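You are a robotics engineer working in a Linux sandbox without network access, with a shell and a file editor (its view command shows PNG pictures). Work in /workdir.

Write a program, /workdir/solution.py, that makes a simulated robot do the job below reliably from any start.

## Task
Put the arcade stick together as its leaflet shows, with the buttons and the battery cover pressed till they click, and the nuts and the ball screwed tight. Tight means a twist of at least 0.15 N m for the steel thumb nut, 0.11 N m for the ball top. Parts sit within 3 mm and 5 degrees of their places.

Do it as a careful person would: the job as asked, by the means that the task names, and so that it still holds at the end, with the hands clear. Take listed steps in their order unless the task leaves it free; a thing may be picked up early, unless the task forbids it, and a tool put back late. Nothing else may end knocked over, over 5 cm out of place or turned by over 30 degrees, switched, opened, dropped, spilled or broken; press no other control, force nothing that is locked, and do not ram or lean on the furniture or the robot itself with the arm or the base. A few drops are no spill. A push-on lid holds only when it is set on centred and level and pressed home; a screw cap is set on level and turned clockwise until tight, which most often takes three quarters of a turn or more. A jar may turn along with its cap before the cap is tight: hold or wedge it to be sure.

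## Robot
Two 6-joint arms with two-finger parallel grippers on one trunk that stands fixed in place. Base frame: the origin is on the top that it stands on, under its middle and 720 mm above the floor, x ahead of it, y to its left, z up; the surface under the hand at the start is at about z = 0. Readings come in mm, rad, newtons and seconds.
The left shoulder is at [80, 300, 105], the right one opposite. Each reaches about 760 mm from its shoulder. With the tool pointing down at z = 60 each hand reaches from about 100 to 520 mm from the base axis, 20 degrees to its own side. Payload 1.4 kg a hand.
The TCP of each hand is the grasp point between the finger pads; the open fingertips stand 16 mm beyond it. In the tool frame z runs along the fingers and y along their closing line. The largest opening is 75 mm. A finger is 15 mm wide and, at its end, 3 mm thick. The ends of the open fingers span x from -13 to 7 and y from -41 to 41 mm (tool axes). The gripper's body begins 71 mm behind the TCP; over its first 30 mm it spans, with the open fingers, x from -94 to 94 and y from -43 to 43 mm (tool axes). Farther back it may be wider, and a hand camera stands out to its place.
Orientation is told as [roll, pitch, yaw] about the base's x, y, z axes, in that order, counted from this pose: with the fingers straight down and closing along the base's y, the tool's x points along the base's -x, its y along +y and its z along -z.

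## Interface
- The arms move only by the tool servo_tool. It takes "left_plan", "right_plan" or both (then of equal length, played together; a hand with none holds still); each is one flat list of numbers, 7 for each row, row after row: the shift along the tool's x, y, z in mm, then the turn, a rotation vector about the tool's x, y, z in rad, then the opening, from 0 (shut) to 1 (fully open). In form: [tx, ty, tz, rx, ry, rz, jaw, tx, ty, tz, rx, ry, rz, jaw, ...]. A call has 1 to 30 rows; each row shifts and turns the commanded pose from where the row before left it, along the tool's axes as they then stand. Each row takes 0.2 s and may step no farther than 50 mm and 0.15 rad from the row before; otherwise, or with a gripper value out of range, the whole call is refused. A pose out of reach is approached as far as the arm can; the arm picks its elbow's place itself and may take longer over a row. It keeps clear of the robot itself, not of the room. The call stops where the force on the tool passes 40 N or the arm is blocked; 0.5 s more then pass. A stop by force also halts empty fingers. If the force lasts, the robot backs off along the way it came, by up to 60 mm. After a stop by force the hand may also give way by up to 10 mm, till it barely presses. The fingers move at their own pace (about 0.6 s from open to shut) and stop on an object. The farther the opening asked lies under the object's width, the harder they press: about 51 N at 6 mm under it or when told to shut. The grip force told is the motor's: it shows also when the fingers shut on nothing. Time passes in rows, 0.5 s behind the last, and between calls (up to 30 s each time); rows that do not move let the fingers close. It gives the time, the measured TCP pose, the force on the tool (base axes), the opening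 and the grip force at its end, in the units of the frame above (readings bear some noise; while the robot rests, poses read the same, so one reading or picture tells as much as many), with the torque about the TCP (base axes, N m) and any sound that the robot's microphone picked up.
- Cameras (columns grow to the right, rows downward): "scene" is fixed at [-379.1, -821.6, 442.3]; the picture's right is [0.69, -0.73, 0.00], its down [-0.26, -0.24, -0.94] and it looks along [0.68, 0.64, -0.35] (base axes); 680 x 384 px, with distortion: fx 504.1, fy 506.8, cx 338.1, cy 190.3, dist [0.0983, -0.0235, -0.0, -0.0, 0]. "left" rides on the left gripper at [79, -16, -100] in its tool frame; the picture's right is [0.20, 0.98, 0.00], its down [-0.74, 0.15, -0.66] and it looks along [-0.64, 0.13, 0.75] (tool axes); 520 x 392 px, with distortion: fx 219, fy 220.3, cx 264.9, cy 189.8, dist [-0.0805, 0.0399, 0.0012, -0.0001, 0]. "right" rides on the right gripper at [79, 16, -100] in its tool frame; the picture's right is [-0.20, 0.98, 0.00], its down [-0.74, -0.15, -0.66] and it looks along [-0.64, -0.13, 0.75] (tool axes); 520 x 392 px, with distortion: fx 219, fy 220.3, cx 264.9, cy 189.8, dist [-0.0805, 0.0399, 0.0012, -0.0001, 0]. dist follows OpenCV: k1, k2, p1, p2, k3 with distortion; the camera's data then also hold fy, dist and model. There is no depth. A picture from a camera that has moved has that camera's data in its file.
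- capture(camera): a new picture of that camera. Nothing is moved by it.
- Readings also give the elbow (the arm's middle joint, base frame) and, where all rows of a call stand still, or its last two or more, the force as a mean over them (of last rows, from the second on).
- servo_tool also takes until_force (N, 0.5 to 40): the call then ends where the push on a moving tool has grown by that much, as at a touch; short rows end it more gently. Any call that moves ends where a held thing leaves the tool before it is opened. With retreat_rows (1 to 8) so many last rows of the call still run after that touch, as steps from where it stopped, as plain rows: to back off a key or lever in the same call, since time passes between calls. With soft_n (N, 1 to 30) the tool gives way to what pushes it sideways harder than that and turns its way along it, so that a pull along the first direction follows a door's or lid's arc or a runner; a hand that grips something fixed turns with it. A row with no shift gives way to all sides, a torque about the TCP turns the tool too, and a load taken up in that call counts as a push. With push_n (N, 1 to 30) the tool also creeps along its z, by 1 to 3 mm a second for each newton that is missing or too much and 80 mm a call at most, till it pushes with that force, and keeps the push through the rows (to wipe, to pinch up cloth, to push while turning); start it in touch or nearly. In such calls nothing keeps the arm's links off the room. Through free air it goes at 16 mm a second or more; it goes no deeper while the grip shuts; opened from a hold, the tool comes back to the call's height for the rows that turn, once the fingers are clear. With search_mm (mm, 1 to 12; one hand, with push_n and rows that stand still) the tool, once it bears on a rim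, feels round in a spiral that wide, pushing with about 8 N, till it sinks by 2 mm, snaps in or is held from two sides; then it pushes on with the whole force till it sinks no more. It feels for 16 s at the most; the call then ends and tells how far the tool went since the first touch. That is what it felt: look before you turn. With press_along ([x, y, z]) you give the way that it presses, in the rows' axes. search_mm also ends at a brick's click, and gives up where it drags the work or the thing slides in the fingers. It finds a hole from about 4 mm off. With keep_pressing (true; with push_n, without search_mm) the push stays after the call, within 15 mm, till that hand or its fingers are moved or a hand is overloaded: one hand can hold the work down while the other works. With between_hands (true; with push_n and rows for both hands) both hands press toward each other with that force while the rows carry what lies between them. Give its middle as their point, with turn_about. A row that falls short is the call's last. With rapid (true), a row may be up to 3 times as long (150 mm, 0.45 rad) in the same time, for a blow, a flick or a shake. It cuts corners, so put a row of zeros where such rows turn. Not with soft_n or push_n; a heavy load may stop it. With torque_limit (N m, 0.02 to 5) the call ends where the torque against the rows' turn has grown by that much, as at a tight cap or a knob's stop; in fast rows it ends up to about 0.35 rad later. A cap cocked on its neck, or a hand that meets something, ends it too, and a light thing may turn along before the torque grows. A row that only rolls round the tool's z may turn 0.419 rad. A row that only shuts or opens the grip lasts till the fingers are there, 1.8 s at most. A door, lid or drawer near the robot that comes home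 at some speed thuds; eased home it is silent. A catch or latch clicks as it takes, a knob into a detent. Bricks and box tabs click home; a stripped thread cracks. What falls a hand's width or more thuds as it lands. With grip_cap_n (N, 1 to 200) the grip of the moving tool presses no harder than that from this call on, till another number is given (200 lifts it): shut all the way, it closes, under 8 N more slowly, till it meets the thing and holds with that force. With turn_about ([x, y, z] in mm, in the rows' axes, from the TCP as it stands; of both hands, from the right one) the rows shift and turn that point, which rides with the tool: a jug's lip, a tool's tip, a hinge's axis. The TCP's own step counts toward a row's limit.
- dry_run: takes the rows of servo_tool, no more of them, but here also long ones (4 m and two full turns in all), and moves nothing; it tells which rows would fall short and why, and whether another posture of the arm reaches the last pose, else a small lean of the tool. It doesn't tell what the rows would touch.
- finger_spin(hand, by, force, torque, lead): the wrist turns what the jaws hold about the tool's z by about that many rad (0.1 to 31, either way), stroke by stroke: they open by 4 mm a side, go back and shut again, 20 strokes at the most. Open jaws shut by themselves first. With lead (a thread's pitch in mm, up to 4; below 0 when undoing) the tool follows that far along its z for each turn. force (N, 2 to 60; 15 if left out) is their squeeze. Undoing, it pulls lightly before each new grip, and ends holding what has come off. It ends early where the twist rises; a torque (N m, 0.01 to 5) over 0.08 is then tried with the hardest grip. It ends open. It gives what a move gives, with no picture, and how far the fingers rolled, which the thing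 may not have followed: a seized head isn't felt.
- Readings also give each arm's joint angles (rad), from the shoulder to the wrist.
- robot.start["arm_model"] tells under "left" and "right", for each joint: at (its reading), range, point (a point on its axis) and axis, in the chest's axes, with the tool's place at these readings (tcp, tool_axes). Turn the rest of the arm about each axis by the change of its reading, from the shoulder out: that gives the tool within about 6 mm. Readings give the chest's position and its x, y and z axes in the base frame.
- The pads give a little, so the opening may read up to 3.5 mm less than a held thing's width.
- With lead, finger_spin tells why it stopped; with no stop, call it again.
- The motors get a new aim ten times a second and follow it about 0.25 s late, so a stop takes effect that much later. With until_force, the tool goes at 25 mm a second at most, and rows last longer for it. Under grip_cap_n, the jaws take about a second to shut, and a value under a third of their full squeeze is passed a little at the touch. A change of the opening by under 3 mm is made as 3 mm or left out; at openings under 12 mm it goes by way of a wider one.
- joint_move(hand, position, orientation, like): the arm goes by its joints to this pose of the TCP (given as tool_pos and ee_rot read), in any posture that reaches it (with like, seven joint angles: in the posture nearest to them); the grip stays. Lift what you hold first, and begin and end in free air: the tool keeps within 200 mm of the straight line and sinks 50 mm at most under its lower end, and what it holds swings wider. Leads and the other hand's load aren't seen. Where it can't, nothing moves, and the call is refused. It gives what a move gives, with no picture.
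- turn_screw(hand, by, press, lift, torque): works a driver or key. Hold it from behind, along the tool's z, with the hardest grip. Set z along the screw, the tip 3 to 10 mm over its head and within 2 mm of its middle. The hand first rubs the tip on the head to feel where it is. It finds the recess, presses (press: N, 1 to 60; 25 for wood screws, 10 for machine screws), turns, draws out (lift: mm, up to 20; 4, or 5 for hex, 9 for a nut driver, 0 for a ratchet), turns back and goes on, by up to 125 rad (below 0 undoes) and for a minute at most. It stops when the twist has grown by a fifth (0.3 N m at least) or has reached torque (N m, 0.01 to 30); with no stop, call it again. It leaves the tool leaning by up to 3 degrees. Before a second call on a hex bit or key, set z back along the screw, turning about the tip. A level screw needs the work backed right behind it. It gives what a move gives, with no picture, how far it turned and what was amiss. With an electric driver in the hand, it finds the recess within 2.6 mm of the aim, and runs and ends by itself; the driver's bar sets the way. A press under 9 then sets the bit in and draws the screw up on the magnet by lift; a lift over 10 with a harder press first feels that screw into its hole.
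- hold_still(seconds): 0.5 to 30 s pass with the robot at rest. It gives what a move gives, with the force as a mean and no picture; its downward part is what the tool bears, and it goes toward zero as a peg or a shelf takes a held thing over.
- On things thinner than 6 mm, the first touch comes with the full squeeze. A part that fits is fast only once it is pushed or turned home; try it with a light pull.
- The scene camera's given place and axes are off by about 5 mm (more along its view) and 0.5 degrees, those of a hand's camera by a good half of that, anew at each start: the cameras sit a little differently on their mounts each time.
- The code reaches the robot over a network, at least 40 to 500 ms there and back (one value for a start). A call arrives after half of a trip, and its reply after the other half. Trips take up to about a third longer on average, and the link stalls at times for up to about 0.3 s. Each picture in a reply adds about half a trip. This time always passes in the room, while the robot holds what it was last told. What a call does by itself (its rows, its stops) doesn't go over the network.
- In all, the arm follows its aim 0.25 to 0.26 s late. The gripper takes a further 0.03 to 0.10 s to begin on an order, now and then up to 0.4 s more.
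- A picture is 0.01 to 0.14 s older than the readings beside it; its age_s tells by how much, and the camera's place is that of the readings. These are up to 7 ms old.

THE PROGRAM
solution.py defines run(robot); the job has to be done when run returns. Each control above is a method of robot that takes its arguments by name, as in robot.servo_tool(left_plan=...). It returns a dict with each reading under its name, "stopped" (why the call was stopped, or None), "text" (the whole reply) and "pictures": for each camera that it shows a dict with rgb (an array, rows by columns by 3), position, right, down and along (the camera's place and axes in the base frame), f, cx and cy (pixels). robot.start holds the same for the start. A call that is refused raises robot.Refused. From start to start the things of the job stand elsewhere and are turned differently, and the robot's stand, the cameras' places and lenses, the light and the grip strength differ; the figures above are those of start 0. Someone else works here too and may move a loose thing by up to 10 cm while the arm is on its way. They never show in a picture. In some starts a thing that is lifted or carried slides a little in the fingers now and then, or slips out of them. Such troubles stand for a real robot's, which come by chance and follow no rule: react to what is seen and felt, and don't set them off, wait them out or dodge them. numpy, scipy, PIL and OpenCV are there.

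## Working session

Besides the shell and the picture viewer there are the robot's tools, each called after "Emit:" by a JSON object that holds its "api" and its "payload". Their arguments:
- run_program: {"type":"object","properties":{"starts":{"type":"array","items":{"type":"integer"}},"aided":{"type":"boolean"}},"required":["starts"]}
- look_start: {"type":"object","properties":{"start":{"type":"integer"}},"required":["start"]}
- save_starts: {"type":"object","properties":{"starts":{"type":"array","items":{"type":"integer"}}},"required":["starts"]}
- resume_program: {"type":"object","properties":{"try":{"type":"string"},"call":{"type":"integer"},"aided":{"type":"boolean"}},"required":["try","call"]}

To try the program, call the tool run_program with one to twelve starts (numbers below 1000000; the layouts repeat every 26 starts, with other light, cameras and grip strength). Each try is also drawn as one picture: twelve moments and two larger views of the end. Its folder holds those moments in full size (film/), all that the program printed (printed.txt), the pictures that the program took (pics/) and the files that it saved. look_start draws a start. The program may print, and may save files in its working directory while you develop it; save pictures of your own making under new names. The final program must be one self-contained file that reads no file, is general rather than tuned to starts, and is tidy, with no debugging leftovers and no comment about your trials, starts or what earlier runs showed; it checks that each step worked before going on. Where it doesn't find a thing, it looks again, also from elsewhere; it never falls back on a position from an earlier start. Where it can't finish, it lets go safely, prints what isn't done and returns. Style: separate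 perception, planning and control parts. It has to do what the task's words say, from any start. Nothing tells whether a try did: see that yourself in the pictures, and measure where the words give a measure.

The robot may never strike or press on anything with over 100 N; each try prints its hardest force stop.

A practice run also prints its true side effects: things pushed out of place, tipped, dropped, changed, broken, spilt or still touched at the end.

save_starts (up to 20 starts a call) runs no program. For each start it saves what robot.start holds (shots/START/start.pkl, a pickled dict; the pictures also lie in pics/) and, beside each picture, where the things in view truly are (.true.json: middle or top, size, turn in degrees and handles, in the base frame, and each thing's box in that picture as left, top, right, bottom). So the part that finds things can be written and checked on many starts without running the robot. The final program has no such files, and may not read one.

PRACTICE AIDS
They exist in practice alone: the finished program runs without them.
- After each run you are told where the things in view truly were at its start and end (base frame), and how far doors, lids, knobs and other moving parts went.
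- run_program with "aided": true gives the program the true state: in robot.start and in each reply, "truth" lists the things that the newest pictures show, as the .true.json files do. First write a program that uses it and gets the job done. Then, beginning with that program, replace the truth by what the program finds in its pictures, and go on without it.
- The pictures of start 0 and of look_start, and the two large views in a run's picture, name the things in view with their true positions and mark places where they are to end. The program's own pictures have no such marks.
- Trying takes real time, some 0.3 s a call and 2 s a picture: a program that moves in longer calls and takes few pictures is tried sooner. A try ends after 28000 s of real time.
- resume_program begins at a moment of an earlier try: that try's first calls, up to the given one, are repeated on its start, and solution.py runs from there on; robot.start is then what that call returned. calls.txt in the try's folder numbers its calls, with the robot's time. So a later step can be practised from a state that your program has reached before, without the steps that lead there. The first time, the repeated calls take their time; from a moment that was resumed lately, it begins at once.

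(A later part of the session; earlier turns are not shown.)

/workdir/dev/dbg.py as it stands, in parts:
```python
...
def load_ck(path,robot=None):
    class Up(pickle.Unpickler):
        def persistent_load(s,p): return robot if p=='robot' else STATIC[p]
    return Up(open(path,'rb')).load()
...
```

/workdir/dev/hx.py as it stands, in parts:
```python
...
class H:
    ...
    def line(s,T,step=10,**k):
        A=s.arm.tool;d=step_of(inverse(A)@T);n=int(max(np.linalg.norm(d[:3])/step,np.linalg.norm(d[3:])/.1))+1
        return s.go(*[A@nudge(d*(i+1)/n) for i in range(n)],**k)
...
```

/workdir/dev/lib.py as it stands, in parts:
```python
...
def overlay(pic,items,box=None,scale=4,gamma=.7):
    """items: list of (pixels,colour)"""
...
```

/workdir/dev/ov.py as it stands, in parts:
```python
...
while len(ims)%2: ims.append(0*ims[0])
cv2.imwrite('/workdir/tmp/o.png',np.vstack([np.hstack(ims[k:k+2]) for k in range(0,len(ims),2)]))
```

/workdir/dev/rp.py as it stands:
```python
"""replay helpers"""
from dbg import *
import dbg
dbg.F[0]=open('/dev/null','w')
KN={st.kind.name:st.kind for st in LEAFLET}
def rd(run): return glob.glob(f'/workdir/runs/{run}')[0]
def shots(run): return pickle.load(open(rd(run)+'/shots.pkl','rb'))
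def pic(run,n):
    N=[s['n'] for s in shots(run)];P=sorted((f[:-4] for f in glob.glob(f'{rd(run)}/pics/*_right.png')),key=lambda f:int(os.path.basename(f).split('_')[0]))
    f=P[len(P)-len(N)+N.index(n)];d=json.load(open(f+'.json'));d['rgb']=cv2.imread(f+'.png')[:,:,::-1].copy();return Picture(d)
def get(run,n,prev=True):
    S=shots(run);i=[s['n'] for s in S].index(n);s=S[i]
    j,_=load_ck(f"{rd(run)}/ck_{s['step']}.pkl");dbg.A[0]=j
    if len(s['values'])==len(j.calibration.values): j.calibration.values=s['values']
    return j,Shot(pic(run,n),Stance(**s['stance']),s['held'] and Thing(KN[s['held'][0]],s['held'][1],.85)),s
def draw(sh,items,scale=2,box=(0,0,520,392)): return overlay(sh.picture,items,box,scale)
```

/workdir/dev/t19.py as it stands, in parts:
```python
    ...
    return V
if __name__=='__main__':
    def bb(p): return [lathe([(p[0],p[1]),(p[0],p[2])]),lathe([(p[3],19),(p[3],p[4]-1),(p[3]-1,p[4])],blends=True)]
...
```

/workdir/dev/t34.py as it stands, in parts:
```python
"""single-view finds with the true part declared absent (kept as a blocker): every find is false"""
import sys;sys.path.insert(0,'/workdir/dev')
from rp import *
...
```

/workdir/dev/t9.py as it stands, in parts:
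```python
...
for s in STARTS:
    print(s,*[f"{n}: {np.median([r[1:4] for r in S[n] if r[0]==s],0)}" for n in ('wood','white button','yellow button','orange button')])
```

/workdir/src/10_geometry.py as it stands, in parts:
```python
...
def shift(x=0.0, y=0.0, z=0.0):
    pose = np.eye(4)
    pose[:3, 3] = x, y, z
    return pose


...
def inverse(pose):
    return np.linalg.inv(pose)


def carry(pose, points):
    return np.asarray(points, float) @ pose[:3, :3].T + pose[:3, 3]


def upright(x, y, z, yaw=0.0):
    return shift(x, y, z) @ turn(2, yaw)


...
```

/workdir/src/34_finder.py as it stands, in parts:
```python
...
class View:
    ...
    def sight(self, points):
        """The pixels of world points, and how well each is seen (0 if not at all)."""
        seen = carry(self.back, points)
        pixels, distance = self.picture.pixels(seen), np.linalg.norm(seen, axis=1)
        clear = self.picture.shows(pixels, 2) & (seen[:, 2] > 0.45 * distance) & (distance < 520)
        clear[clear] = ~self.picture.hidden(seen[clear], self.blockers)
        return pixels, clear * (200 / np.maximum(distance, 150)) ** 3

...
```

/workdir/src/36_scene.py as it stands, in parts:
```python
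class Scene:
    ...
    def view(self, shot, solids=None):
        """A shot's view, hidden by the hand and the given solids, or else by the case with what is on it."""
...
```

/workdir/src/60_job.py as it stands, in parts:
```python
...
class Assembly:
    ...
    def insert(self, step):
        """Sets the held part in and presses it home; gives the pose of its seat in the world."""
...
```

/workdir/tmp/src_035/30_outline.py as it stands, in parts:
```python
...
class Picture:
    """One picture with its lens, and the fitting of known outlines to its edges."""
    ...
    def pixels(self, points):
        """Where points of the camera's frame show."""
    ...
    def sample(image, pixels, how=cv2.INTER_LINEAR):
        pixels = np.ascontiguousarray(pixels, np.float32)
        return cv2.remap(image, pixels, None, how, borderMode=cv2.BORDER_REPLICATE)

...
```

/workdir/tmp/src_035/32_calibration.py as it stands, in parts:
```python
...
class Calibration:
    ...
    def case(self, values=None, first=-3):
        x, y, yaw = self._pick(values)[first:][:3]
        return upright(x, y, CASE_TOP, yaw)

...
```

Emit:
{"api": "run_program", "payload": {"starts": [0,15,17,19,20,21], "aided": true}}

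```text
start 0: the program ran to its end; ended at 758 s after 617 calls; force stops 0; side effects: none; picture: runs/036_start0/film.png
truly, at the start (base frame, mm): arcade stick case middle [242.0, -205.0, 32.0], turned -84.0 degrees; joystick unit middle [412.0, -234.0, 38.0], turned -28.0 degrees; shaft sleeve middle [405.0, -120.0, 17.0], turned -68.0 degrees; dust washer middle [250.0, -5.0, 6.0], turned -71.0 degrees; battery pack middle [122.0, -494.0, 17.0], turned -125.0 degrees; battery cover middle [224.0, -448.0, 7.0], turned -80.0 degrees; white arcade button middle [320.0, -514.0, 14.0], turned -89.0 degrees; white arcade button middle [475.0, -505.0, 14.0], turned -83.0 degrees; red arcade button middle [290.0, -395.0, 14.0], turned -93.0 degrees; yellow arcade button middle [359.0, -459.0, 14.0], turned -94.0 degrees; green arcade button middle [356.0, -404.0, 14.0], turned -78.0 degrees; blue arcade button middle [299.0, -460.0, 14.0], turned -95.0 degrees; orange arcade button middle [436.0, -333.0, 14.0], turned -101.0 degrees; purple arcade button middle [435.0, -412.0, 14.0], turned -69.0 degrees; steel thumb nut middle [293.0, 62.0, 5.0], turned -61.0 degrees; steel thumb nut middle [228.0, 64.0, 5.0], turned -93.0 degrees
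truly, at the end (base frame, mm): arcade stick case middle [242.0, -205.0, 32.0], turned -84.0 degrees; joystick unit middle [406.0, -136.0, 29.0], turned 69.0 degrees; shaft sleeve middle [356.0, -89.0, 17.0], turned -97.0 degrees; dust washer middle [249.0, 9.0, 10.0], turned -74.0 degrees; battery pack middle [134.0, -491.0, 17.0], turned -115.0 degrees; battery cover middle [249.0, -437.0, 31.0], turned -53.0 degrees; white arcade button middle [299.0, -432.0, 13.0], turned -100.0 degrees; white arcade button middle [311.0, -260.0, 45.0], turned 57.0 degrees; red arcade button middle [294.0, -308.0, 60.0], turned -74.0 degrees; yellow arcade button middle [257.0, -256.0, 45.0], turned -58.0 degrees; green arcade button middle [349.0, -347.0, 14.0], turned 46.0 degrees; blue arcade button middle [188.0, -211.0, 53.0], turned -44.0 degrees; orange arcade button middle [279.0, -43.0, 16.0], turned -61.0 degrees; purple arcade button middle [481.0, -441.0, 14.0], turned -170.0 degrees; steel thumb nut middle [246.0, -21.0, 5.0], turned -86.0 degrees; steel thumb nut middle [270.0, -75.0, 51.0], turned -102.0 degrees

start 15: the program ran to its end; ended at 845 s after 585 calls; force stops 0; side effects: none; picture: runs/036_start15/film.png
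truly, at the start (base frame, mm): arcade stick case middle [252.0, -203.0, 32.0], turned -98.0 degrees; joystick unit middle [417.0, -277.0, 38.0], turned 6.0 degrees; shaft sleeve middle [202.0, -15.0, 17.0], turned -100.0 degrees; dust washer middle [260.0, 1.0, 6.0], turned -99.0 degrees; battery pack middle [138.0, -481.0, 17.0], turned -115.0 degrees; battery cover middle [226.0, -399.0, 7.0], turned -101.0 degrees; white arcade button middle [320.0, -528.0, 14.0], turned -91.0 degrees; red arcade button middle [292.0, -394.0, 14.0], turned -113.0 degrees; yellow arcade button middle [361.0, -465.0, 14.0], turned -94.0 degrees; green arcade button middle [355.0, -390.0, 14.0], turned -101.0 degrees; blue arcade button middle [244.0, -477.0, 14.0], turned -67.0 degrees; orange arcade button middle [429.0, -382.0, 14.0], turned -88.0 degrees; purple arcade button middle [466.0, -471.0, 14.0], turned -78.0 degrees; steel thumb nut middle [276.0, 71.0, 5.0], turned -93.0 degrees; steel thumb nut middle [225.0, 71.0, 5.0], turned -79.0 degrees; ball top middle [430.0, -56.0, 16.0], turned -77.0 degrees
truly, at the end (base frame, mm): arcade stick case middle [252.0, -203.0, 32.0], turned -98.0 degrees; joystick unit middle [255.0, -113.0, 62.0], turned 83.0 degrees; shaft sleeve middle [200.0, -15.0, 17.0], turned -99.0 degrees; dust washer middle [253.0, 10.0, 6.0], turned -56.0 degrees; battery cover middle [306.0, -226.0, 53.0], turned 65.0 degrees; white arcade button middle [307.0, -516.0, 14.0], turned -124.0 degrees; yellow arcade button middle [304.0, -473.0, 14.0], turned -75.0 degrees; green arcade button middle [247.0, -303.0, 45.0], turned -94.0 degrees; orange arcade button middle [259.0, -225.0, 60.0], turned -37.0 degrees; purple arcade button middle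 [194.0, -292.0, 45.0], turned -85.0 degrees; steel thumb nut middle [275.0, 71.0, 5.0], turned -93.0 degrees; steel thumb nut middle [299.0, -60.0, 5.0], turned -106.0 degrees; ball top middle [373.0, 121.0, 16.0], turned -95.0 degrees; cover plate middle [408.0, 350.0, 7.0], turned -90.0 degrees; switchboard base middle [303.0, 350.0, 37.0], turned -90.0 degrees; red indicator module middle [398.0, 147.0, 19.0], turned -96.0 degrees

start 17: the program ran to its end; ended at 793 s after 656 calls; force stops 1, the hardest at 42 N; side effects: none; picture: runs/036_start17/film.png
truly, at the start (base frame, mm): arcade stick case middle [261.0, -202.0, 32.0], turned -94.0 degrees; joystick unit middle [434.0, -184.0, 38.0], turned 3.0 degrees; shaft sleeve middle [204.0, -22.0, 17.0], turned -62.0 degrees; dust washer middle [111.0, -40.0, 6.0], turned -93.0 degrees; battery cover middle [200.0, -413.0, 7.0], turned -111.0 degrees; white arcade button middle [307.0, -517.0, 14.0], turned -116.0 degrees; white arcade button middle [406.0, -534.0, 14.0], turned -104.0 degrees; red arcade button middle [282.0, -392.0, 14.0], turned -119.0 degrees; yellow arcade button middle [342.0, -450.0, 14.0], turned -92.0 degrees; green arcade button middle [359.0, -381.0, 14.0], turned -76.0 degrees; blue arcade button middle [228.0, -495.0, 14.0], turned -110.0 degrees; orange arcade button middle [416.0, -376.0, 14.0], turned -85.0 degrees; purple arcade button middle [401.0, -456.0, 14.0], turned -86.0 degrees; steel thumb nut middle [399.0, -87.0, 5.0], turned -69.0 degrees; steel thumb nut middle [275.0, 91.0, 5.0], turned -89.0 degrees; ball top middle [412.0, 8.0, 16.0], turned -70.0 degrees
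truly, at the end (base frame, mm): arcade stick case middle [261.0, -201.0, 32.0], turned -94.0 degrees; joystick unit middle [381.0, -165.0, 35.0], turned 15.0 degrees; shaft sleeve middle [205.0, -24.0, 17.0], turned -61.0 degrees; dust washer middle [111.0, -39.0, 6.0], turned -93.0 degrees; battery pack middle [331.0, -266.0, 61.0], turned 94.0 degrees; battery cover middle [212.0, -248.0, 53.0], turned 139.0 degrees; white arcade button middle [343.0, -514.0, 15.0], turned -79.0 degrees; white arcade button middle [565.0, -596.0, 14.0], turned -130.0 degrees; red arcade button middle [220.0, -378.0, 14.0], turned -84.0 degrees; yellow arcade button middle [292.0, -277.0, 60.0], turned -57.0 degrees; green arcade button middle [378.0, -385.0, 17.0], turned -84.0 degrees; blue arcade button middle [253.0, -453.0, 14.0], turned -139.0 degrees; orange arcade button middle [224.0, -236.0, 74.0], turned -8.0 degrees; purple arcade button middle [249.0, -394.0, 16.0], turned -89.0 degrees; steel thumb nut middle [397.0, -86.0, 5.0], turned -70.0 degrees; steel thumb nut middle [273.0, 85.0, 5.0], turned -100.0 degrees
Trying again: the arm was stopped (out of reach).
Trying again: the hand finds no way to a place.
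Trying again: the arm was stopped (out of reach).
Trying again: the arm was stopped (out of reach).
Trying again: the arm was stopped (out of reach).
Trying again: the arm was stopped (stopped in row 2 (right hand): the force on the tool passed its limit at 42 N (the readings are from after the stop); the commanded pose is now the measured one).

start 19: the program ran to its end; ended at 1147 s after 796 calls; force stops 6, the hardest at 42 N; side effects: none; picture: runs/036_start19/film.png
truly, at the start (base frame, mm): arcade stick case middle [263.0, -205.0, 32.0], turned -88.0 degrees; joystick unit middle [409.0, -262.0, 38.0], turned 0.0 degrees; shaft sleeve middle [393.0, -91.0, 17.0], turned -122.0 degrees; dust washer middle [141.0, -18.0, 6.0], turned -73.0 degrees; battery pack middle [122.0, -472.0, 17.0], turned -124.0 degrees; battery cover middle [216.0, -413.0, 7.0], turned -118.0 degrees; white arcade button middle [216.0, -491.0, 14.0], turned -59.0 degrees; white arcade button middle [361.0, -507.0, 14.0], turned -88.0 degrees; red arcade button middle [286.0, -390.0, 14.0], turned -55.0 degrees; yellow arcade button middle [351.0, -442.0, 14.0], turned -89.0 degrees; green arcade button middle [352.0, -378.0, 14.0], turned -87.0 degrees; blue arcade button middle [297.0, -459.0, 14.0], turned -77.0 degrees; orange arcade button middle [437.0, -361.0, 14.0], turned -98.0 degrees; purple arcade button middle [458.0, -468.0, 14.0], turned -106.0 degrees; steel thumb nut middle [211.0, 37.0, 5.0], turned -102.0 degrees; ball top middle [410.0, -13.0, 16.0], turned -61.0 degrees
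truly, at the end (base frame, mm): arcade stick case middle [263.0, -205.0, 32.0], turned -88.0 degrees; joystick unit middle [253.0, -118.0, 62.0], turned 92.0 degrees; shaft sleeve middle [380.0, -116.0, 8.0], turned 89.0 degrees; dust washer middle [204.0, 0.0, 6.0], turned -96.0 degrees; battery cover middle [307.0, -266.0, 53.0], turned 47.0 degrees; white arcade button middle [319.0, -268.0, 74.0], turned -43.0 degrees; red arcade button middle [288.0, -265.0, 74.0], turned -22.0 degrees; yellow arcade button middle [348.0, -458.0, 16.0], turned 165.0 degrees; green arcade button middle [311.0, -416.0, 16.0], turned -74.0 degrees; orange arcade button middle [441.0, 140.0, 16.0], turned -121.0 degrees; purple arcade button middle [220.0, -302.0, 45.0], turned -119.0 degrees; steel thumb nut middle [210.0, 31.0, 5.0], turned -102.0 degrees; steel thumb nut middle [359.0, 44.0, 5.0], turned -92.0 degrees; ball top middle [340.0, -70.0, 62.0], turned -100.0 degrees; cover plate middle [408.0, 350.0, 7.0], turned -90.0 degrees; switchboard base middle [303.0, 350.0, 37.0], turned -90.0 degrees
Trying again: the arm was stopped (stopped in row 5 (right hand): the force on the tool passed its limit at 40 N (the readings are from after the stop); the commanded pose is now the measured one).
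Trying again: the arm was stopped (stopped in row 5 (right hand): the force on the tool passed its limit at 40 N (the readings are from after the stop); the commanded pose is now the measured one).
Trying again: the arm was stopped (stopped in row 6 (right hand): the force on the tool passed its limit at 42 N (the readings are from after the stop); the commanded pose is now the measured one).
Trying again: the arm was stopped (stopped in row 5 (right hand): the force on the tool passed its limit at 41 N (the readings are from after the stop); the commanded pose is now the measured one).
Trying again: the arm was stopped (stopped in row 6 (right hand): the force on the tool passed its limit at 42 N (the readings are from after the stop); the commanded pose is now the measured one).
Trying again: the arm was stopped (stopped in row 6 (right hand): the force on the tool passed its limit at 42 N (the readings are from after the stop); the commanded pose is now the measured one).

start 20: the program ran to its end; ended at 737 s after 600 calls; force stops 0; side effects: none; picture: runs/036_start20/film.png
truly, at the start (base frame, mm): arcade stick case middle [243.0, -205.0, 32.0], turned -92.0 degrees; joystick unit middle [389.0, -185.0, 38.0], turned -10.0 degrees; shaft sleeve middle [311.0, -10.0, 17.0], turned -79.0 degrees; battery pack middle [133.0, -448.0, 17.0], turned -78.0 degrees; battery cover middle [215.0, -429.0, 7.0], turned -90.0 degrees; white arcade button middle [298.0, -517.0, 14.0], turned -70.0 degrees; white arcade button middle [399.0, -525.0, 14.0], turned -73.0 degrees; red arcade button middle [293.0, -393.0, 14.0], turned -103.0 degrees; yellow arcade button middle [409.0, -333.0, 14.0], turned -56.0 degrees; green arcade button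 middle [357.0, -401.0, 14.0], turned -99.0 degrees; blue arcade button middle [344.0, -461.0, 14.0], turned -68.0 degrees; orange arcade button middle [428.0, -399.0, 14.0], turned -94.0 degrees; purple arcade button middle [413.0, -455.0, 14.0], turned -90.0 degrees; steel thumb nut middle [413.0, -11.0, 5.0], turned -122.0 degrees; ball top middle [413.0, -75.0, 16.0], turned -117.0 degrees; cover plate middle [408.0, 350.0, 7.0], turned -90.0 degrees
truly, at the end (base frame, mm): arcade stick case middle [243.0, -205.0, 32.0], turned -92.0 degrees; joystick unit middle [386.0, -144.0, 38.0], turned 17.0 degrees; shaft sleeve middle [281.0, -50.0, 17.0], turned -79.0 degrees; dust washer middle [226.0, -20.0, 6.0], turned -107.0 degrees; battery pack middle [293.0, -196.0, 59.0], turned 61.0 degrees; battery cover middle [233.0, -414.0, 7.0], turned -9.0 degrees; white arcade button middle [303.0, -313.0, 45.0], turned -27.0 degrees; white arcade button middle [378.0, -384.0, 14.0], turned -3.0 degrees; red arcade button middle [243.0, -208.0, 54.0], turned -147.0 degrees; yellow arcade button middle [466.0, -310.0, 16.0], turned -93.0 degrees; green arcade button middle [248.0, -306.0, 45.0], turned -86.0 degrees; blue arcade button middle [243.0, -112.0, 38.0], turned -95.0 degrees; orange arcade button middle [452.0, -181.0, 16.0], turned 177.0 degrees; purple arcade button middle [391.0, -439.0, 14.0], turned 86.0 degrees; steel thumb nut middle [349.0, -29.0, 5.0], turned -41.0 degrees; steel thumb nut middle [386.0, -47.0, 5.0], turned 110.0 degrees

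start 21: the program ran to its end; ended at 939 s after 627 calls; force stops 0; side effects: none; picture: runs/036_start21/film.png
truly, at the start (base frame, mm): arcade stick case middle [252.0, -199.0, 32.0], turned -86.0 degrees; joystick unit middle [430.0, -118.0, 38.0], turned 2.0 degrees; shaft sleeve middle [255.0, -27.0, 17.0], turned -111.0 degrees; dust washer middle [175.0, -11.0, 6.0], turned -74.0 degrees; battery pack middle [96.0, -468.0, 17.0], turned -63.0 degrees; battery cover middle [224.0, -397.0, 7.0], turned -99.0 degrees; white arcade button middle [281.0, -472.0, 14.0], turned -89.0 degrees; white arcade button middle [344.0, -535.0, 14.0], turned -92.0 degrees; red arcade button middle [283.0, -391.0, 14.0], turned -90.0 degrees; yellow arcade button middle [344.0, -461.0, 14.0], turned -98.0 degrees; green arcade button middle [415.0, -323.0, 14.0], turned -58.0 degrees; blue arcade button middle [352.0, -389.0, 14.0], turned -91.0 degrees; orange arcade button middle [408.0, -392.0, 14.0], turned -94.0 degrees; purple arcade button middle [452.0, -490.0, 14.0], turned -77.0 degrees; steel thumb nut middle [240.0, 63.0, 5.0], turned -85.0 degrees; steel thumb nut middle [319.0, 86.0, 5.0], turned -64.0 degrees
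truly, at the end (base frame, mm): arcade stick case middle [252.0, -199.0, 32.0], turned -86.0 degrees; joystick unit middle [379.0, -99.0, 38.0], turned 19.0 degrees; shaft sleeve middle [255.0, -27.0, 17.0], turned -111.0 degrees; dust washer middle [173.0, -4.0, 6.0], turned -74.0 degrees; battery pack middle [451.0, -225.0, 15.0], turned 179.0 degrees; battery cover middle [310.0, -196.0, 53.0], turned 88.0 degrees; white arcade button middle [322.0, -300.0, 46.0], turned -38.0 degrees; red arcade button middle [255.0, -203.0, 45.0], turned -25.0 degrees; yellow arcade button middle [45.0, -44.0, 16.0], turned -98.0 degrees; green arcade button middle [394.0, -389.0, 14.0], turned -101.0 degrees; blue arcade button middle [232.0, 198.0, 17.0], turned -146.0 degrees; orange arcade button middle [212.0, -250.0, 45.0], turned -87.0 degrees; purple arcade button middle [477.0, -497.0, 16.0], turned -103.0 degrees; steel thumb nut middle [237.0, 61.0, 5.0], turned -86.0 degrees; steel thumb nut middle [324.0, 97.0, 5.0], turned -60.0 degrees; ball top middle [359.0, 133.0, 17.0], turned -23.0 degrees
```

```bash
cd /workdir && cat > dev/t35.py <<'E'
import sys;sys.path.insert(0,'/workdir/dev')
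from rp import *
TN={'thumb nut':'steel thumb nut'}
def tname(k): return TN.get(k.name) or k.name.replace(' button',' arcade button')
def drops(pat):
    for d in sorted(glob.glob('/workdir/runs/'+pat)):
        run=os.path.basename(d);S=shots(run)
        for D in pickle.load(open(d+'/drops.pkl','rb')):
            j,_=load_ck(f"{d}/ck_{D['i']}.pkl");kind=LEAFLET[D['i']].kind
            c=[t for t in D['truth'] if 'case' in t['name']][0]
            M=j.calibration.case()@inverse(upright(*c['centre'][:2],46,c['yaw']*DEG))
            before=[tuple(t['centre']) for s in S if s['n']<D['shots'][0] and s['step']==D['i'] for t in s['truth'] or [] if t['name']==tname(kind)]
            T=[t for t in D['truth'] if t['name']==tname(kind)]
            if kind.name in('white button','thumb nut') and len({tuple(t['centre']) for t in T})>1:
                T2=[t for t in T if min([np.linalg.norm(np.subtract(t['centre'],b)) for b in before]+[99])>2];T=T2 or T
                T=sorted(T,key=lambda t:np.linalg.norm(carry(M,t['centre'])[:2]-D['at'][:2,3]))
            t=T[0] if T else None
            yield run,D,j,kind,t,(carry(M,t['centre']) if t else None)
if __name__=='__main__':
    rows=[]
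    for run,D,j,kind,t,c in drops(sys.argv[1]):
        rows.append((D['i'],f"{run[4:]} {kind.name:14s} row {D['k']:2d} h {D['at'][2,3]:.0f} views {len(D['shots'])} "+(f"d {np.linalg.norm(c[:2]-D['at'][:2,3]):4.0f} foot {t['foot_top_z'][0]:3.0f} tilt {t['tilt']}" if t else 'NOT SEEN')))
    for r in sorted(rows): print(r[1])
E
OMP_NUM_THREADS=1 python dev/t35.py '036_*'; grep -n -B6 -A2 "passed its limit" runs/036_start19/debug.txt | cut -c1-220 | head -30;  grep -n -B12 "TROUBLE" runs/036_start17/debug.txt | cut -c1-250 | head -40
```

```text
start0 battery pack   row  5 h 149 views 6 d   24 foot   0 tilt 0
start15 battery pack   row 13 h 151 views 6 d   70 foot   0 tilt 90
start17 battery pack   row 25 h 146 views 6 d   23 foot  46 tilt 90
start19 battery pack   row 19 h 150 views 6 d  155 foot   0 tilt 90
start20 battery pack   row 25 h 151 views 6 d    9 foot  30 tilt 59
start21 battery pack   row 23 h 148 views 6 d  150 foot   0 tilt 90
start0 battery cover  row  9 h 149 views 6 d   58 foot   0 tilt 90
start15 battery cover  row 24 h 148 views 6 d   26 foot  46 tilt 0
start17 battery cover  row 24 h 152 views 6 d   70 foot  46 tilt 180
start19 battery cover  row 26 h 150 views 6 d   22 foot  46 tilt 0
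start20 battery cover  row 14 h 149 views 6 d   91 foot   0 tilt 180
start21 battery cover  row 29 h 148 views 6 d   11 foot  46 tilt 0
start15 white button   row  1 h 119 views 6 d   31 foot -10 tilt 124
start17 white button   row  2 h 145 views 6 d   38 foot  -5 tilt 117
start20 white button   row  8 h 159 views 6 d   71 foot   0 tilt 0
start21 white button   row  7 h 148 views 6 d  117 foot  -6 tilt 80
start0 white button   row  3 h 149 views 6 d   67 foot  -5 tilt 80
start15 white button   row  1 h 123 views 6 d   18 foot  -9 tilt 80
start17 white button   row  8 h 152 views 6 d  345 foot  -5 tilt 80
start19 white button   row  2 h 145 views 6 d  106 foot   0 tilt 0
start21 white button   row 11 h 148 views 6 d    1 foot  32 tilt 0
start0 green button   row  3 h 149 views 6 d   27 foot   0 tilt 0
start17 green button   row  4 h 153 views 6 d   81 foot -11 tilt 118
start19 green button   row  3 h 151 views 6 d   72 foot -10 tilt 80
start21 green button   row  6 h 147 views 6 d  157 foot  -1 tilt 7
start15 yellow button  row  3 h 151 views 6 d   70 foot   0 tilt 180
start17 yellow button  row  9 h 148 views 6 d   36 foot  46 tilt 0
start19 yellow button  row  3 h 150 views 6 d   55 foot -10 tilt 80
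start20 yellow button  row  7 h 157 views 6 d  142 foot -10 tilt 118
start21 yellow button  row 10 h 148 views 6 d  300 foot  -5 tilt 80
start0 red button     row  7 h 149 views 6 d   59 foot  46 tilt 0
start15 red button     row  4 h 149 views 6 d   67 foot   0 tilt 0
start17 red button     row  3 h 144 views 6 d   68 foot   0 tilt 180
start19 red button     row  8 h 149 views 6 d   57 foot  60 tilt 0
start20 red button     row 10 h 149 views 6 d    4 foot  26 tilt 121
start0 purple button  row  3 h 152 views 6 d   81 foot   0 tilt 180
start17 purple button  row  9 h 152 views 6 d  103 foot  -8 tilt 80
start20 purple button  row  6 h 158 views 6 d  118 foot   0 tilt 0
start21 purple button  row  4 h 167 views 6 d   98 foot  -9 tilt 80
start0 orange button  row 10 h 151 views 6 d  221 foot  -9 tilt 80
start15 orange button  row  9 h 150 views 6 d    5 foot  46 tilt 0
start19 orange button  row  8 h 145 views 6 d  420 foot -10 tilt 80
start20 orange button  row  8 h 153 views 6 d  186 foot  -5 tilt 80
start0 blue button    row 15 h 148 views 6 d    5 foot  29 tilt 29
start17 blue button    row  9 h 148 views 6 d  171 foot   0 tilt 0
start19 blue button    row  9 h 149 views 6 d  145 foot   0 tilt 180
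start20 blue button    row 13 h 149 views 6 d  105 foot  13 tilt 80
start21 blue button    row 11 h 151 views 6 d  387 foot  -8 tilt 118
start0 joystick unit  row  9 h 153 views 6 d   95 foot  -4 tilt 78
start17 joystick unit  row  7 h 153 views 6 d   55 foot  -5 tilt 65
start20 joystick unit  row  7 h 157 views 6 d   73 foot   0 tilt 0
start21 joystick unit  row  6 h 161 views 6 d   38 foot   0 tilt 0
start0 thumb nut      row  7 h 157 views 6 d   58 foot   0 tilt 10
start15 thumb nut      row  2 h 136 views 6 d    2 foot   0 tilt 0
start17 thumb nut      row  1 h 105 views 6 d    1 foot   0 tilt 0
start19 thumb nut      row  1 h 104 views 6 d    1 foot   0 tilt 0
start20 thumb nut      row 12 h 153 views 6 d   37 foot  46 tilt 0
start21 thumb nut      row  1 h 102 views 6 d    4 foot   0 tilt 0
start0 thumb nut      row  9 h 148 views 6 d   38 foot  46 tilt 0
start15 thumb nut      row  9 h 149 views 6 d   60 foot   0 tilt 0
start17 thumb nut      row  1 h 105 views 6 d    2 foot   0 tilt 0
start19 thumb nut      row  3 h 142 views 6 d    5 foot   0 tilt 0
start20 thumb nut      row  9 h 150 views 6 d  105 foot  -4 tilt 90
start21 thumb nut      row  4 h 141 views 6 d   25 foot   0 tilt 0
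start0 shaft sleeve   row  6 h 162 views 6 d   61 foot   0 tilt 0
start15 shaft sleeve   row  1 h 118 views 6 d    2 foot   0 tilt 0
start17 shaft sleeve   row  1 h 122 views 6 d    3 foot   0 tilt 0
start19 shaft sleeve   row  8 h 142 views 6 d  128 foot  -3 tilt 90
start20 shaft sleeve   row  5 h 154 views 6 d   45 foot   0 tilt 0
start21 shaft sleeve   row  1 h 117 views 6 d    2 foot   0 tilt 0
start0 dust washer    row  3 h 149 views 6 d   35 foot  -1 tilt 14
start15 dust washer    row  4 h 150 views 6 d   48 foot   0 tilt 0
start17 dust washer    row  1 h 109 views 6 d    1 foot   0 tilt 0
start19 dust washer    row  7 h 151 views 6 d  126 foot   0 tilt 0
start20 dust washer    row  2 h 141 views 6 d    1 foot   0 tilt 0
start21 dust washer    row  4 h 149 views 6 d   64 foot   0 tilt 0
start0 ball top       row  8 h 148 views 6 d    9 foot  17 tilt 166
start15 ball top       row  8 h 151 views 6 d  263 foot   0 tilt 0
start17 ball top       row  8 h 146 views 6 d   60 foot  46 tilt 0
start19 ball top       row  9 h 145 views 6 d   36 foot  46 tilt 0
start20 ball top       row  5 h 160 views 6 NOT SEEN
start21 ball top       row  7 h 172 views 6 d  218 foot  -5 tilt 90
169-    #155 t249 n1 tcp [ 318.7 -260.7   91.2] y2 F [ 2.2 -1.  25.8] Mz 0.01 w 18.0 g 34.2 part [ 0.8 -1.3  9.6]  
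170-    #156 t250 n3 tcp [ 318.5 -260.6   88.7] y2 F [ 1.4 -0.1 29.7] Mz -0.04 w 18.0 g 34.2 part [ 0.6 -1.8  7. ]  
171-    #157 t251 n2 tcp [ 318.3 -260.9   88.2] y2 F [ 0.9 -0.7 30.6] Mz -0.01 w 18.0 g 33.7 part [ 1.  -2.   6.6]  
172-    #158 t252 n2 tcp [ 318.3 -260.8   88. ] y2 F [ 1.3  0.  32. ] Mz 0.02 w 18.0 g 33.9 part [ 0.7 -1.9  6.4]  
173-    #159 t254 n2 tcp [ 318.3 -260.8   88. ] y2 F [ 1.4 -0.5 32.6] Mz -0.06 w 18.2 g 33.9 part [ 0.8 -1.9  6.3]  
174-  settled 1.9 3.0
175:    #160 t255 n6 tcp [ 313.4 -261.5   95. ] y2 F [0.  0.  0.9] Mz 0.02 w 18.2 g 34.4 part [ 1.2 -7.1 13.3]  ['stops so far: 1, the hardest at 40 N', 'stopped in row 5 (right hand): the force on the tool passed its li
176:  TROUBLE the arm was stopped (stopped in row 5 (right hand): the force on the tool passed its limit at 40 N (the readings are from after the stop); the commanded pose is now the measured one)
177-    #161 t257 n4 tcp [ 328.1 -259.3  139.4] y2 F [1.4 0.  1.1] Mz 0.0 w 18.2 g 34.1 part [-0.4  8.6 57.7]  ['stops so far: 1, the hardest at 40 N']
178-  shot #163
--
197-    #176 t276 n1 tcp [ 318.  -260.2   91. ] y2 F [ 2.2  0.4 26.8] Mz 0.01 w 18.2 g 34.1 part [ 0.3 -1.9  9.3]  ['stops so far: 1, the hardest at 40 N']
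198-    #177 t277 n3 tcp [ 317.8 -260.4   88.2] y2 F [-0.3  0.2 28.1] Mz 0.01 w 18.2 g 34.5 part [ 0.6 -2.4  6.5]  ['stops so far: 1, the hardest at 40 N']
199-    #178 t278 n2 tcp [ 319.5 -260.    89. ] y2 F [-2.4 -1.4 29. ] Mz -0.03 w 18.2 g 34.1 part [ 0.2 -0.5  7.4]  ['stops so far: 1, the hardest at 40 N']
200-    #179 t280 n2 tcp [ 318.5 -260.5   87.9] y2 F [-1.7 -0.5 30.8] Mz -0.02 w 18.2 g 34.1 part [ 0.7 -1.9  6.2]  ['stops so far: 1, the hardest at 40 N']
201-    #180 t281 n2 tcp [ 318.4 -260.2   87.7] y2 F [-1.4 -1.  30.9] Mz -0.01 w 18.2 g 34.2 part [ 0.4 -1.9  6. ]  ['stops so far: 1, the hardest at 40 N']
202-  settled 2.1 2.7
203:    #181 t282 n5 tcp [ 313.3 -260.6   94.4] y2 F [0.3 0.9 4.1] Mz 0.01 w 18.2 g 33.8 part [ 0.6 -7.4 12.7]  ['stops so far: 2, the hardest at 40 N', 'stopped in row 5 (right hand): the force on the tool passed its li
204:  TROUBLE the arm was stopped (stopped in row 5 (right hand): the force on the tool passed its limit at 40 N (the readings are from after the stop); the commanded pose is now the measured one)
205-    #182 t287 n10 tcp [ 391.4 -149.7   37.5] y30 F [ 0.9 -0.1  1.3] Mz 0.01 w 18.2 g 34.2  ['stops so far: 2, the hardest at 40 N']
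206-    #183 t288 n3 tcp [ 391.  -150.2   35. ] y30 F [1.7 1.  4.6] Mz -0.01 w 18.2 g 34.6  ['stops so far: 2, the hardest at 40 N']
--
251-    #218 t334 n1 tcp [ 319.6 -258.3   90.7] y3 F [ 2.9  1.  25.8] Mz -0.01 w 18.2 g 33.4 part [-1.6 -1.1  9.8]  ['stops so far: 2, the hardest at 40 N']
252-    #219 t336 n3 tcp [ 319.6 -259.1   87.7] y2 F [ 0.3  1.9 28.6] Mz -0.04 w 18.2 g 33.1 part [-0.7 -1.6  6.7]  ['stops so far: 2, the hardest at 40 N']
253-    #220 t337 n2 tcp [ 319.7 -258.7   87.7] y2 F [-0.4  0.7 29.2] Mz 0.01 w 18.2 g 32.7 part [-1.1 -1.4  6.7]  ['stops so far: 2, the hardest at 40 N']
254-    #221 t338 n2 tcp [ 319.6 -258.9   87.5] y2 F [ 1.4  0.2 32.2] Mz 0.01 w 18.2 g 33.2 part [-1.  -1.4  6.6]  ['stops so far: 2, the hardest at 40 N']
255-    #222 t339 n2 tcp [ 319.7 -259.4   87.5] y2 F [ 0.5  1.2 31.2] Mz -0.04 w 18.2 g 33.1 part [-0.4 -1.4  6.5]  ['stops so far: 2, the hardest at 40 N']
256-  settled 1.4 3.1
257:    #223 t341 n6 tcp [ 314.  -259.3   92.8] y2 F [0.1 0.  1.3] Mz -0.02 w 18.4 g 34.5 part [-0.9 -7.4 11.8]  ['stops so far: 3, the hardest at 42 N', 'stopped in row 6 (right hand): the force on the tool passed its l
258:  TROUBLE the arm was stopped (stopped in row 6 (right hand): the force on the tool passed its limit at 42 N (the readings are from after the stop); the commanded pose is now the measured one)
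374-  feel_in False
375-    #367 t461 n2 tcp [ 259.6 -235.1   95.3] y27 F [-2.   0.  -2.6] Mz 0.0 w 24.0 g 38.4  
376-  shot #372
377-  case [ 1.11  0.64 -0.08  0.01 -0.07  0.03] places 1
378-  held same
379-    #373 t468 n10 tcp [ 262.  -240.3   92.5] y27 F [ 2.6 -1.   4.9] Mz -0.04 w 24.0 g 39.0  
380-    #374 t472 n16 tcp [ 259.8 -239.9   91.9] y27 F [ 8.  -1.6 10. ] Mz 0.0 w 24.0 g 38.8  
381-    #375 t476 n16 tcp [ 245.8 -245.6   91. ] y26 F [10.7 -3.2 10.9] Mz -0.04 w 24.0 g 39.3  
382-    #376 t479 n12 tcp [ 244.6 -246.    90.5] y26 F [11.8 -2.5 12.3] Mz -0.11 w 24.0 g 39.2  
383-    #377 t482 n12 tcp [ 244.  -246.6   90.5] y26 F [10.9 -2.6 13.7] Mz -0.15 w 24.0 g 38.6  
384-  settled 30.1 5.6
385-    #378 t483 n9 tcp [ 243.5 -246.    90.4] y26 F [11.5 -2.  13. ] Mz -0.16 w 24.0 g 39.1  ["right hand out of reach, approached as far as the arm can: row 2 (row 2: the arm would meet the robot's body; short by 3.0 mm and 0.017 rad)"]
386:  TROUBLE the arm was stopped (out of reach)
--
393-  may_pass False #385 r 162 None
394-  may_pass False #386 r 159 None
395-  may_pass False #387 r 162 None
396-  may_pass False #388 r 159 None
397-  may_pass False #389 r 163 None
398-  may_pass False #390 r 158 None
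399-  may_pass False #391 r 163 None
400-  may_pass False #392 r 158 None
401-  may_pass False #393 r 162 None
402-  may_pass False #394 r 158 None
403-  may_pass False #395 r 159 None
404-  may_pass False #396 r 162 None
405:  TROUBLE the hand finds no way to a place
406-    #397 t487 n12 tcp [ 159.6 -257.8  109. ] y25 F [-0.3 -1.1  1. ] Mz 0.09 w 24.0 g 38.8  ['right hand out of reach, approached as far as the arm can: row 1 (row 1: joint 4 at its end (1 is at the shoulder); short by 4.0 mm and 0.0 rad)']
407:  TROUBLE the arm was stopped (out of reach)
408-  may_pass False #398 r 161 None
409-  may_pass True #399 r 160 None
410-    #400 t488 n15 tcp [ 152.3 -255.7  112.5] y25 F [1.  1.3 0.7] Mz -0.01 w 24.0 g 38.8  ['right hand out of reach, approached as far as the arm can: row 1 (row 1: joint 4 at its end (1 is at the shoulder); short by 14.0 mm and 0.087 rad)']
411:  TROUBLE the arm was stopped (out of reach)
412-    #401 t491 n19 tcp [ 144.6 -256.   146.9] y26 F [ 0.3 -0.7 -2. ] Mz 0.01 w 24.0 g 38.8  ['right hand out of reach, approached as far as the arm can: row 5 (row 5: joint 4 at its end (1 is at the shoulder); short by 4.0 mm and 0.017 rad)']
413:  TROUBLE the arm was stopped (out of reach)
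414-  may_pass True #402 r 161 None
415-    #403 t494 n12 tcp [ 212.2 -241.2  151.1] y26 F [-1.  -0.3 -0.2] Mz 0.02 w 24.0 g 38.6 part [-2.6 -3.3 70. ]  
416-  shot #405
417-  case [-0.16  0.18  0.08  0.01  0.    0.06] places 1
418-  held SLID [-3.62  0.34 31.27] axis [ 9.7 -0.2] 0.73
```

```bash
cd /workdir && cat > tmp/v6.py <<'E'
import sys;sys.path.insert(0,'/workdir/dev')
from t35 import *
ims=[]
for run,D,j,kind,t,c in drops('036_*'):
    if not t or t['tilt']<20 or ('button' in kind.name and (len(ims)%4)): continue
    best=[]
    for n in D['shots']:
        _,sh,_=get(run,n);v=j.scene.view(sh);px,w=v.sight(c[None]+[[0,0,0],[15,0,0],[-15,0,0],[0,15,0],[0,-15,0]]);best.append((w.min(),n,px[0],sh))
    best.sort(key=lambda b:-b[0])
    if best[0][0]<=0: continue
    for w,n,p,sh in best[:2]:
        h=55 if kind in(JOYSTICK,) else 42 if kind.period else 28;im=cv2.resize(overlay(sh.picture,[],(p[0]-h,p[1]-h,p[0]+h,p[1]+h),190/2/h),(190,190));cv2.putText(im,f"{run[9:]} {kind.name[:9]} {t['tilt']}",(2,12),0,.42,(0,255,255));ims.append(im)
while len(ims)%8: ims.append(0*ims[0])
cv2.imwrite('/workdir/tmp/o.png',np.vstack([np.hstack(ims[k:k+8]) for k in range(0,len(ims),8)]))
E
OMP_NUM_THREADS=1 python tmp/v6.py
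```

```text
(no output)
```

View /workdir/tmp/o.png

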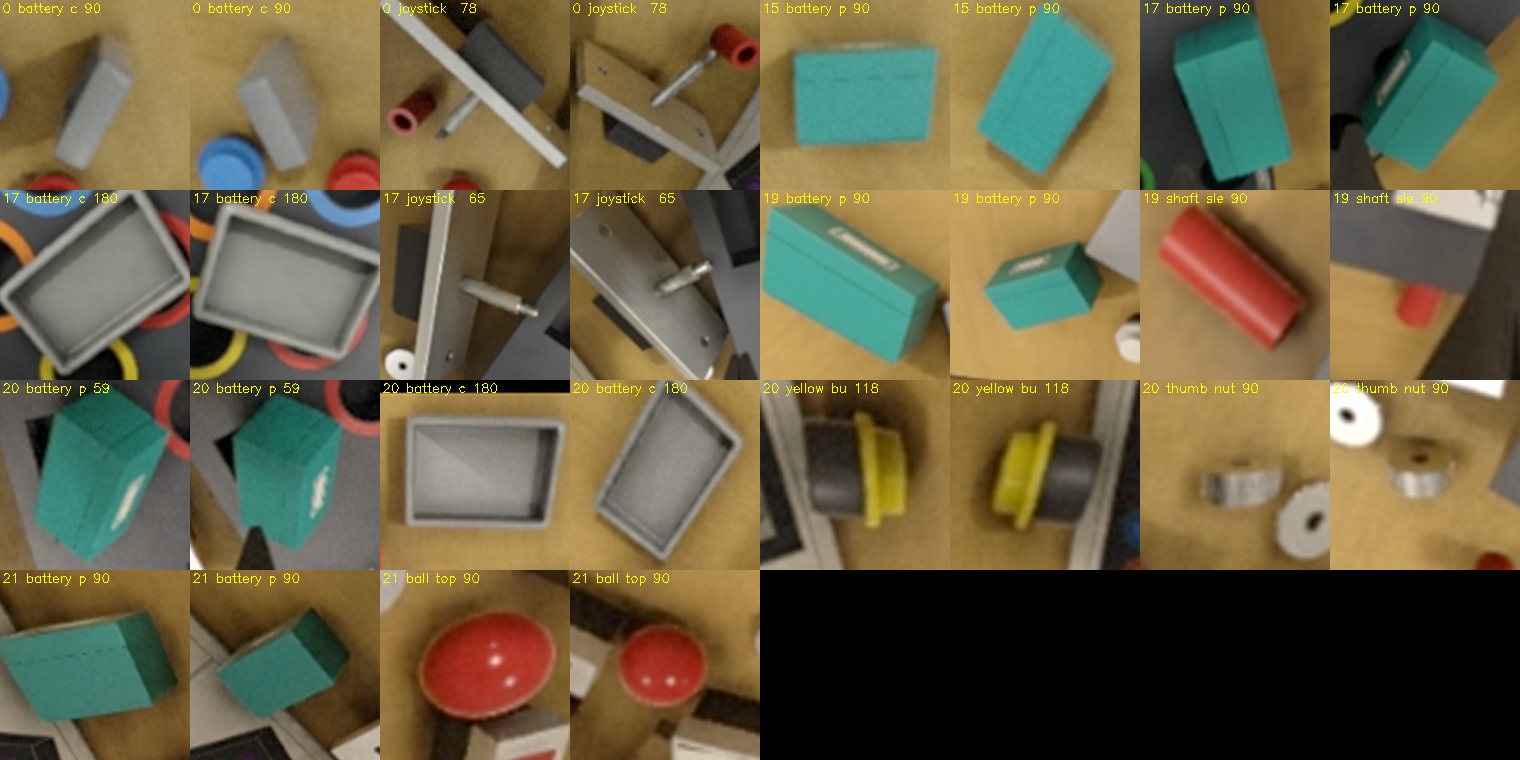

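```bash
cd /workdir && cat > tmp/v7.py <<'E'
import sys;sys.path.insert(0,'/workdir/dev')
from t35 import *
ims=[]
def rect(v,pose,z,h=40,res=.25):
    g=np.arange(-h,h,res);X,Y=np.meshgrid(g,-g);P=carry(pose,np.c_[X.ravel(),Y.ravel(),np.full(X.size,z)])
    px=v.picture.pixels(carry(v.back,P)).reshape(len(g),len(g),2);im=(255*(Picture.sample(v.picture.rgb,px,cv2.INTER_CUBIC)[:,:,::-1]/255.)**.7).astype(np.uint8)
    for k in range(-h,h,5): cv2.line(im,(int((k+h)/res),0),(int((k+h)/res),4 if k%10 else 9),(255,255,255));cv2.line(im,(0,int((k+h)/res)),(4 if k%10 else 9,int((k+h)/res)),(255,255,255))
    return im
for run in ('036_start0','036_start20','036_start21'):
    S=[s for s in shots(run) if s['step']==0 and not s['held']]
    j,sh,_=get(run,S[19]['n']);j0=load_ck(rd(run)+'/ck_0.pkl')[0];t=[t for t in j0.stock0 if t.kind is BATTERY]
    if t: ims.append(rect(j.scene.view(sh),t[0].pose,32))
for run,D,j,kind,t,c in drops('036_start0'):
    if kind is BALL:
        for n in D['shots'][1:]:
            _,sh,_=get(run,n);ims.append(rect(j.scene.view(sh),shift(*c),15))
while len(ims)%4: ims.append(0*ims[0])
cv2.imwrite('/workdir/tmp/o.png',np.vstack([np.hstack(ims[k:k+4]) for k in range(0,len(ims),4)]))
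E
OMP_NUM_THREADS=1 python tmp/v7.py
```

```text
(no output)
```

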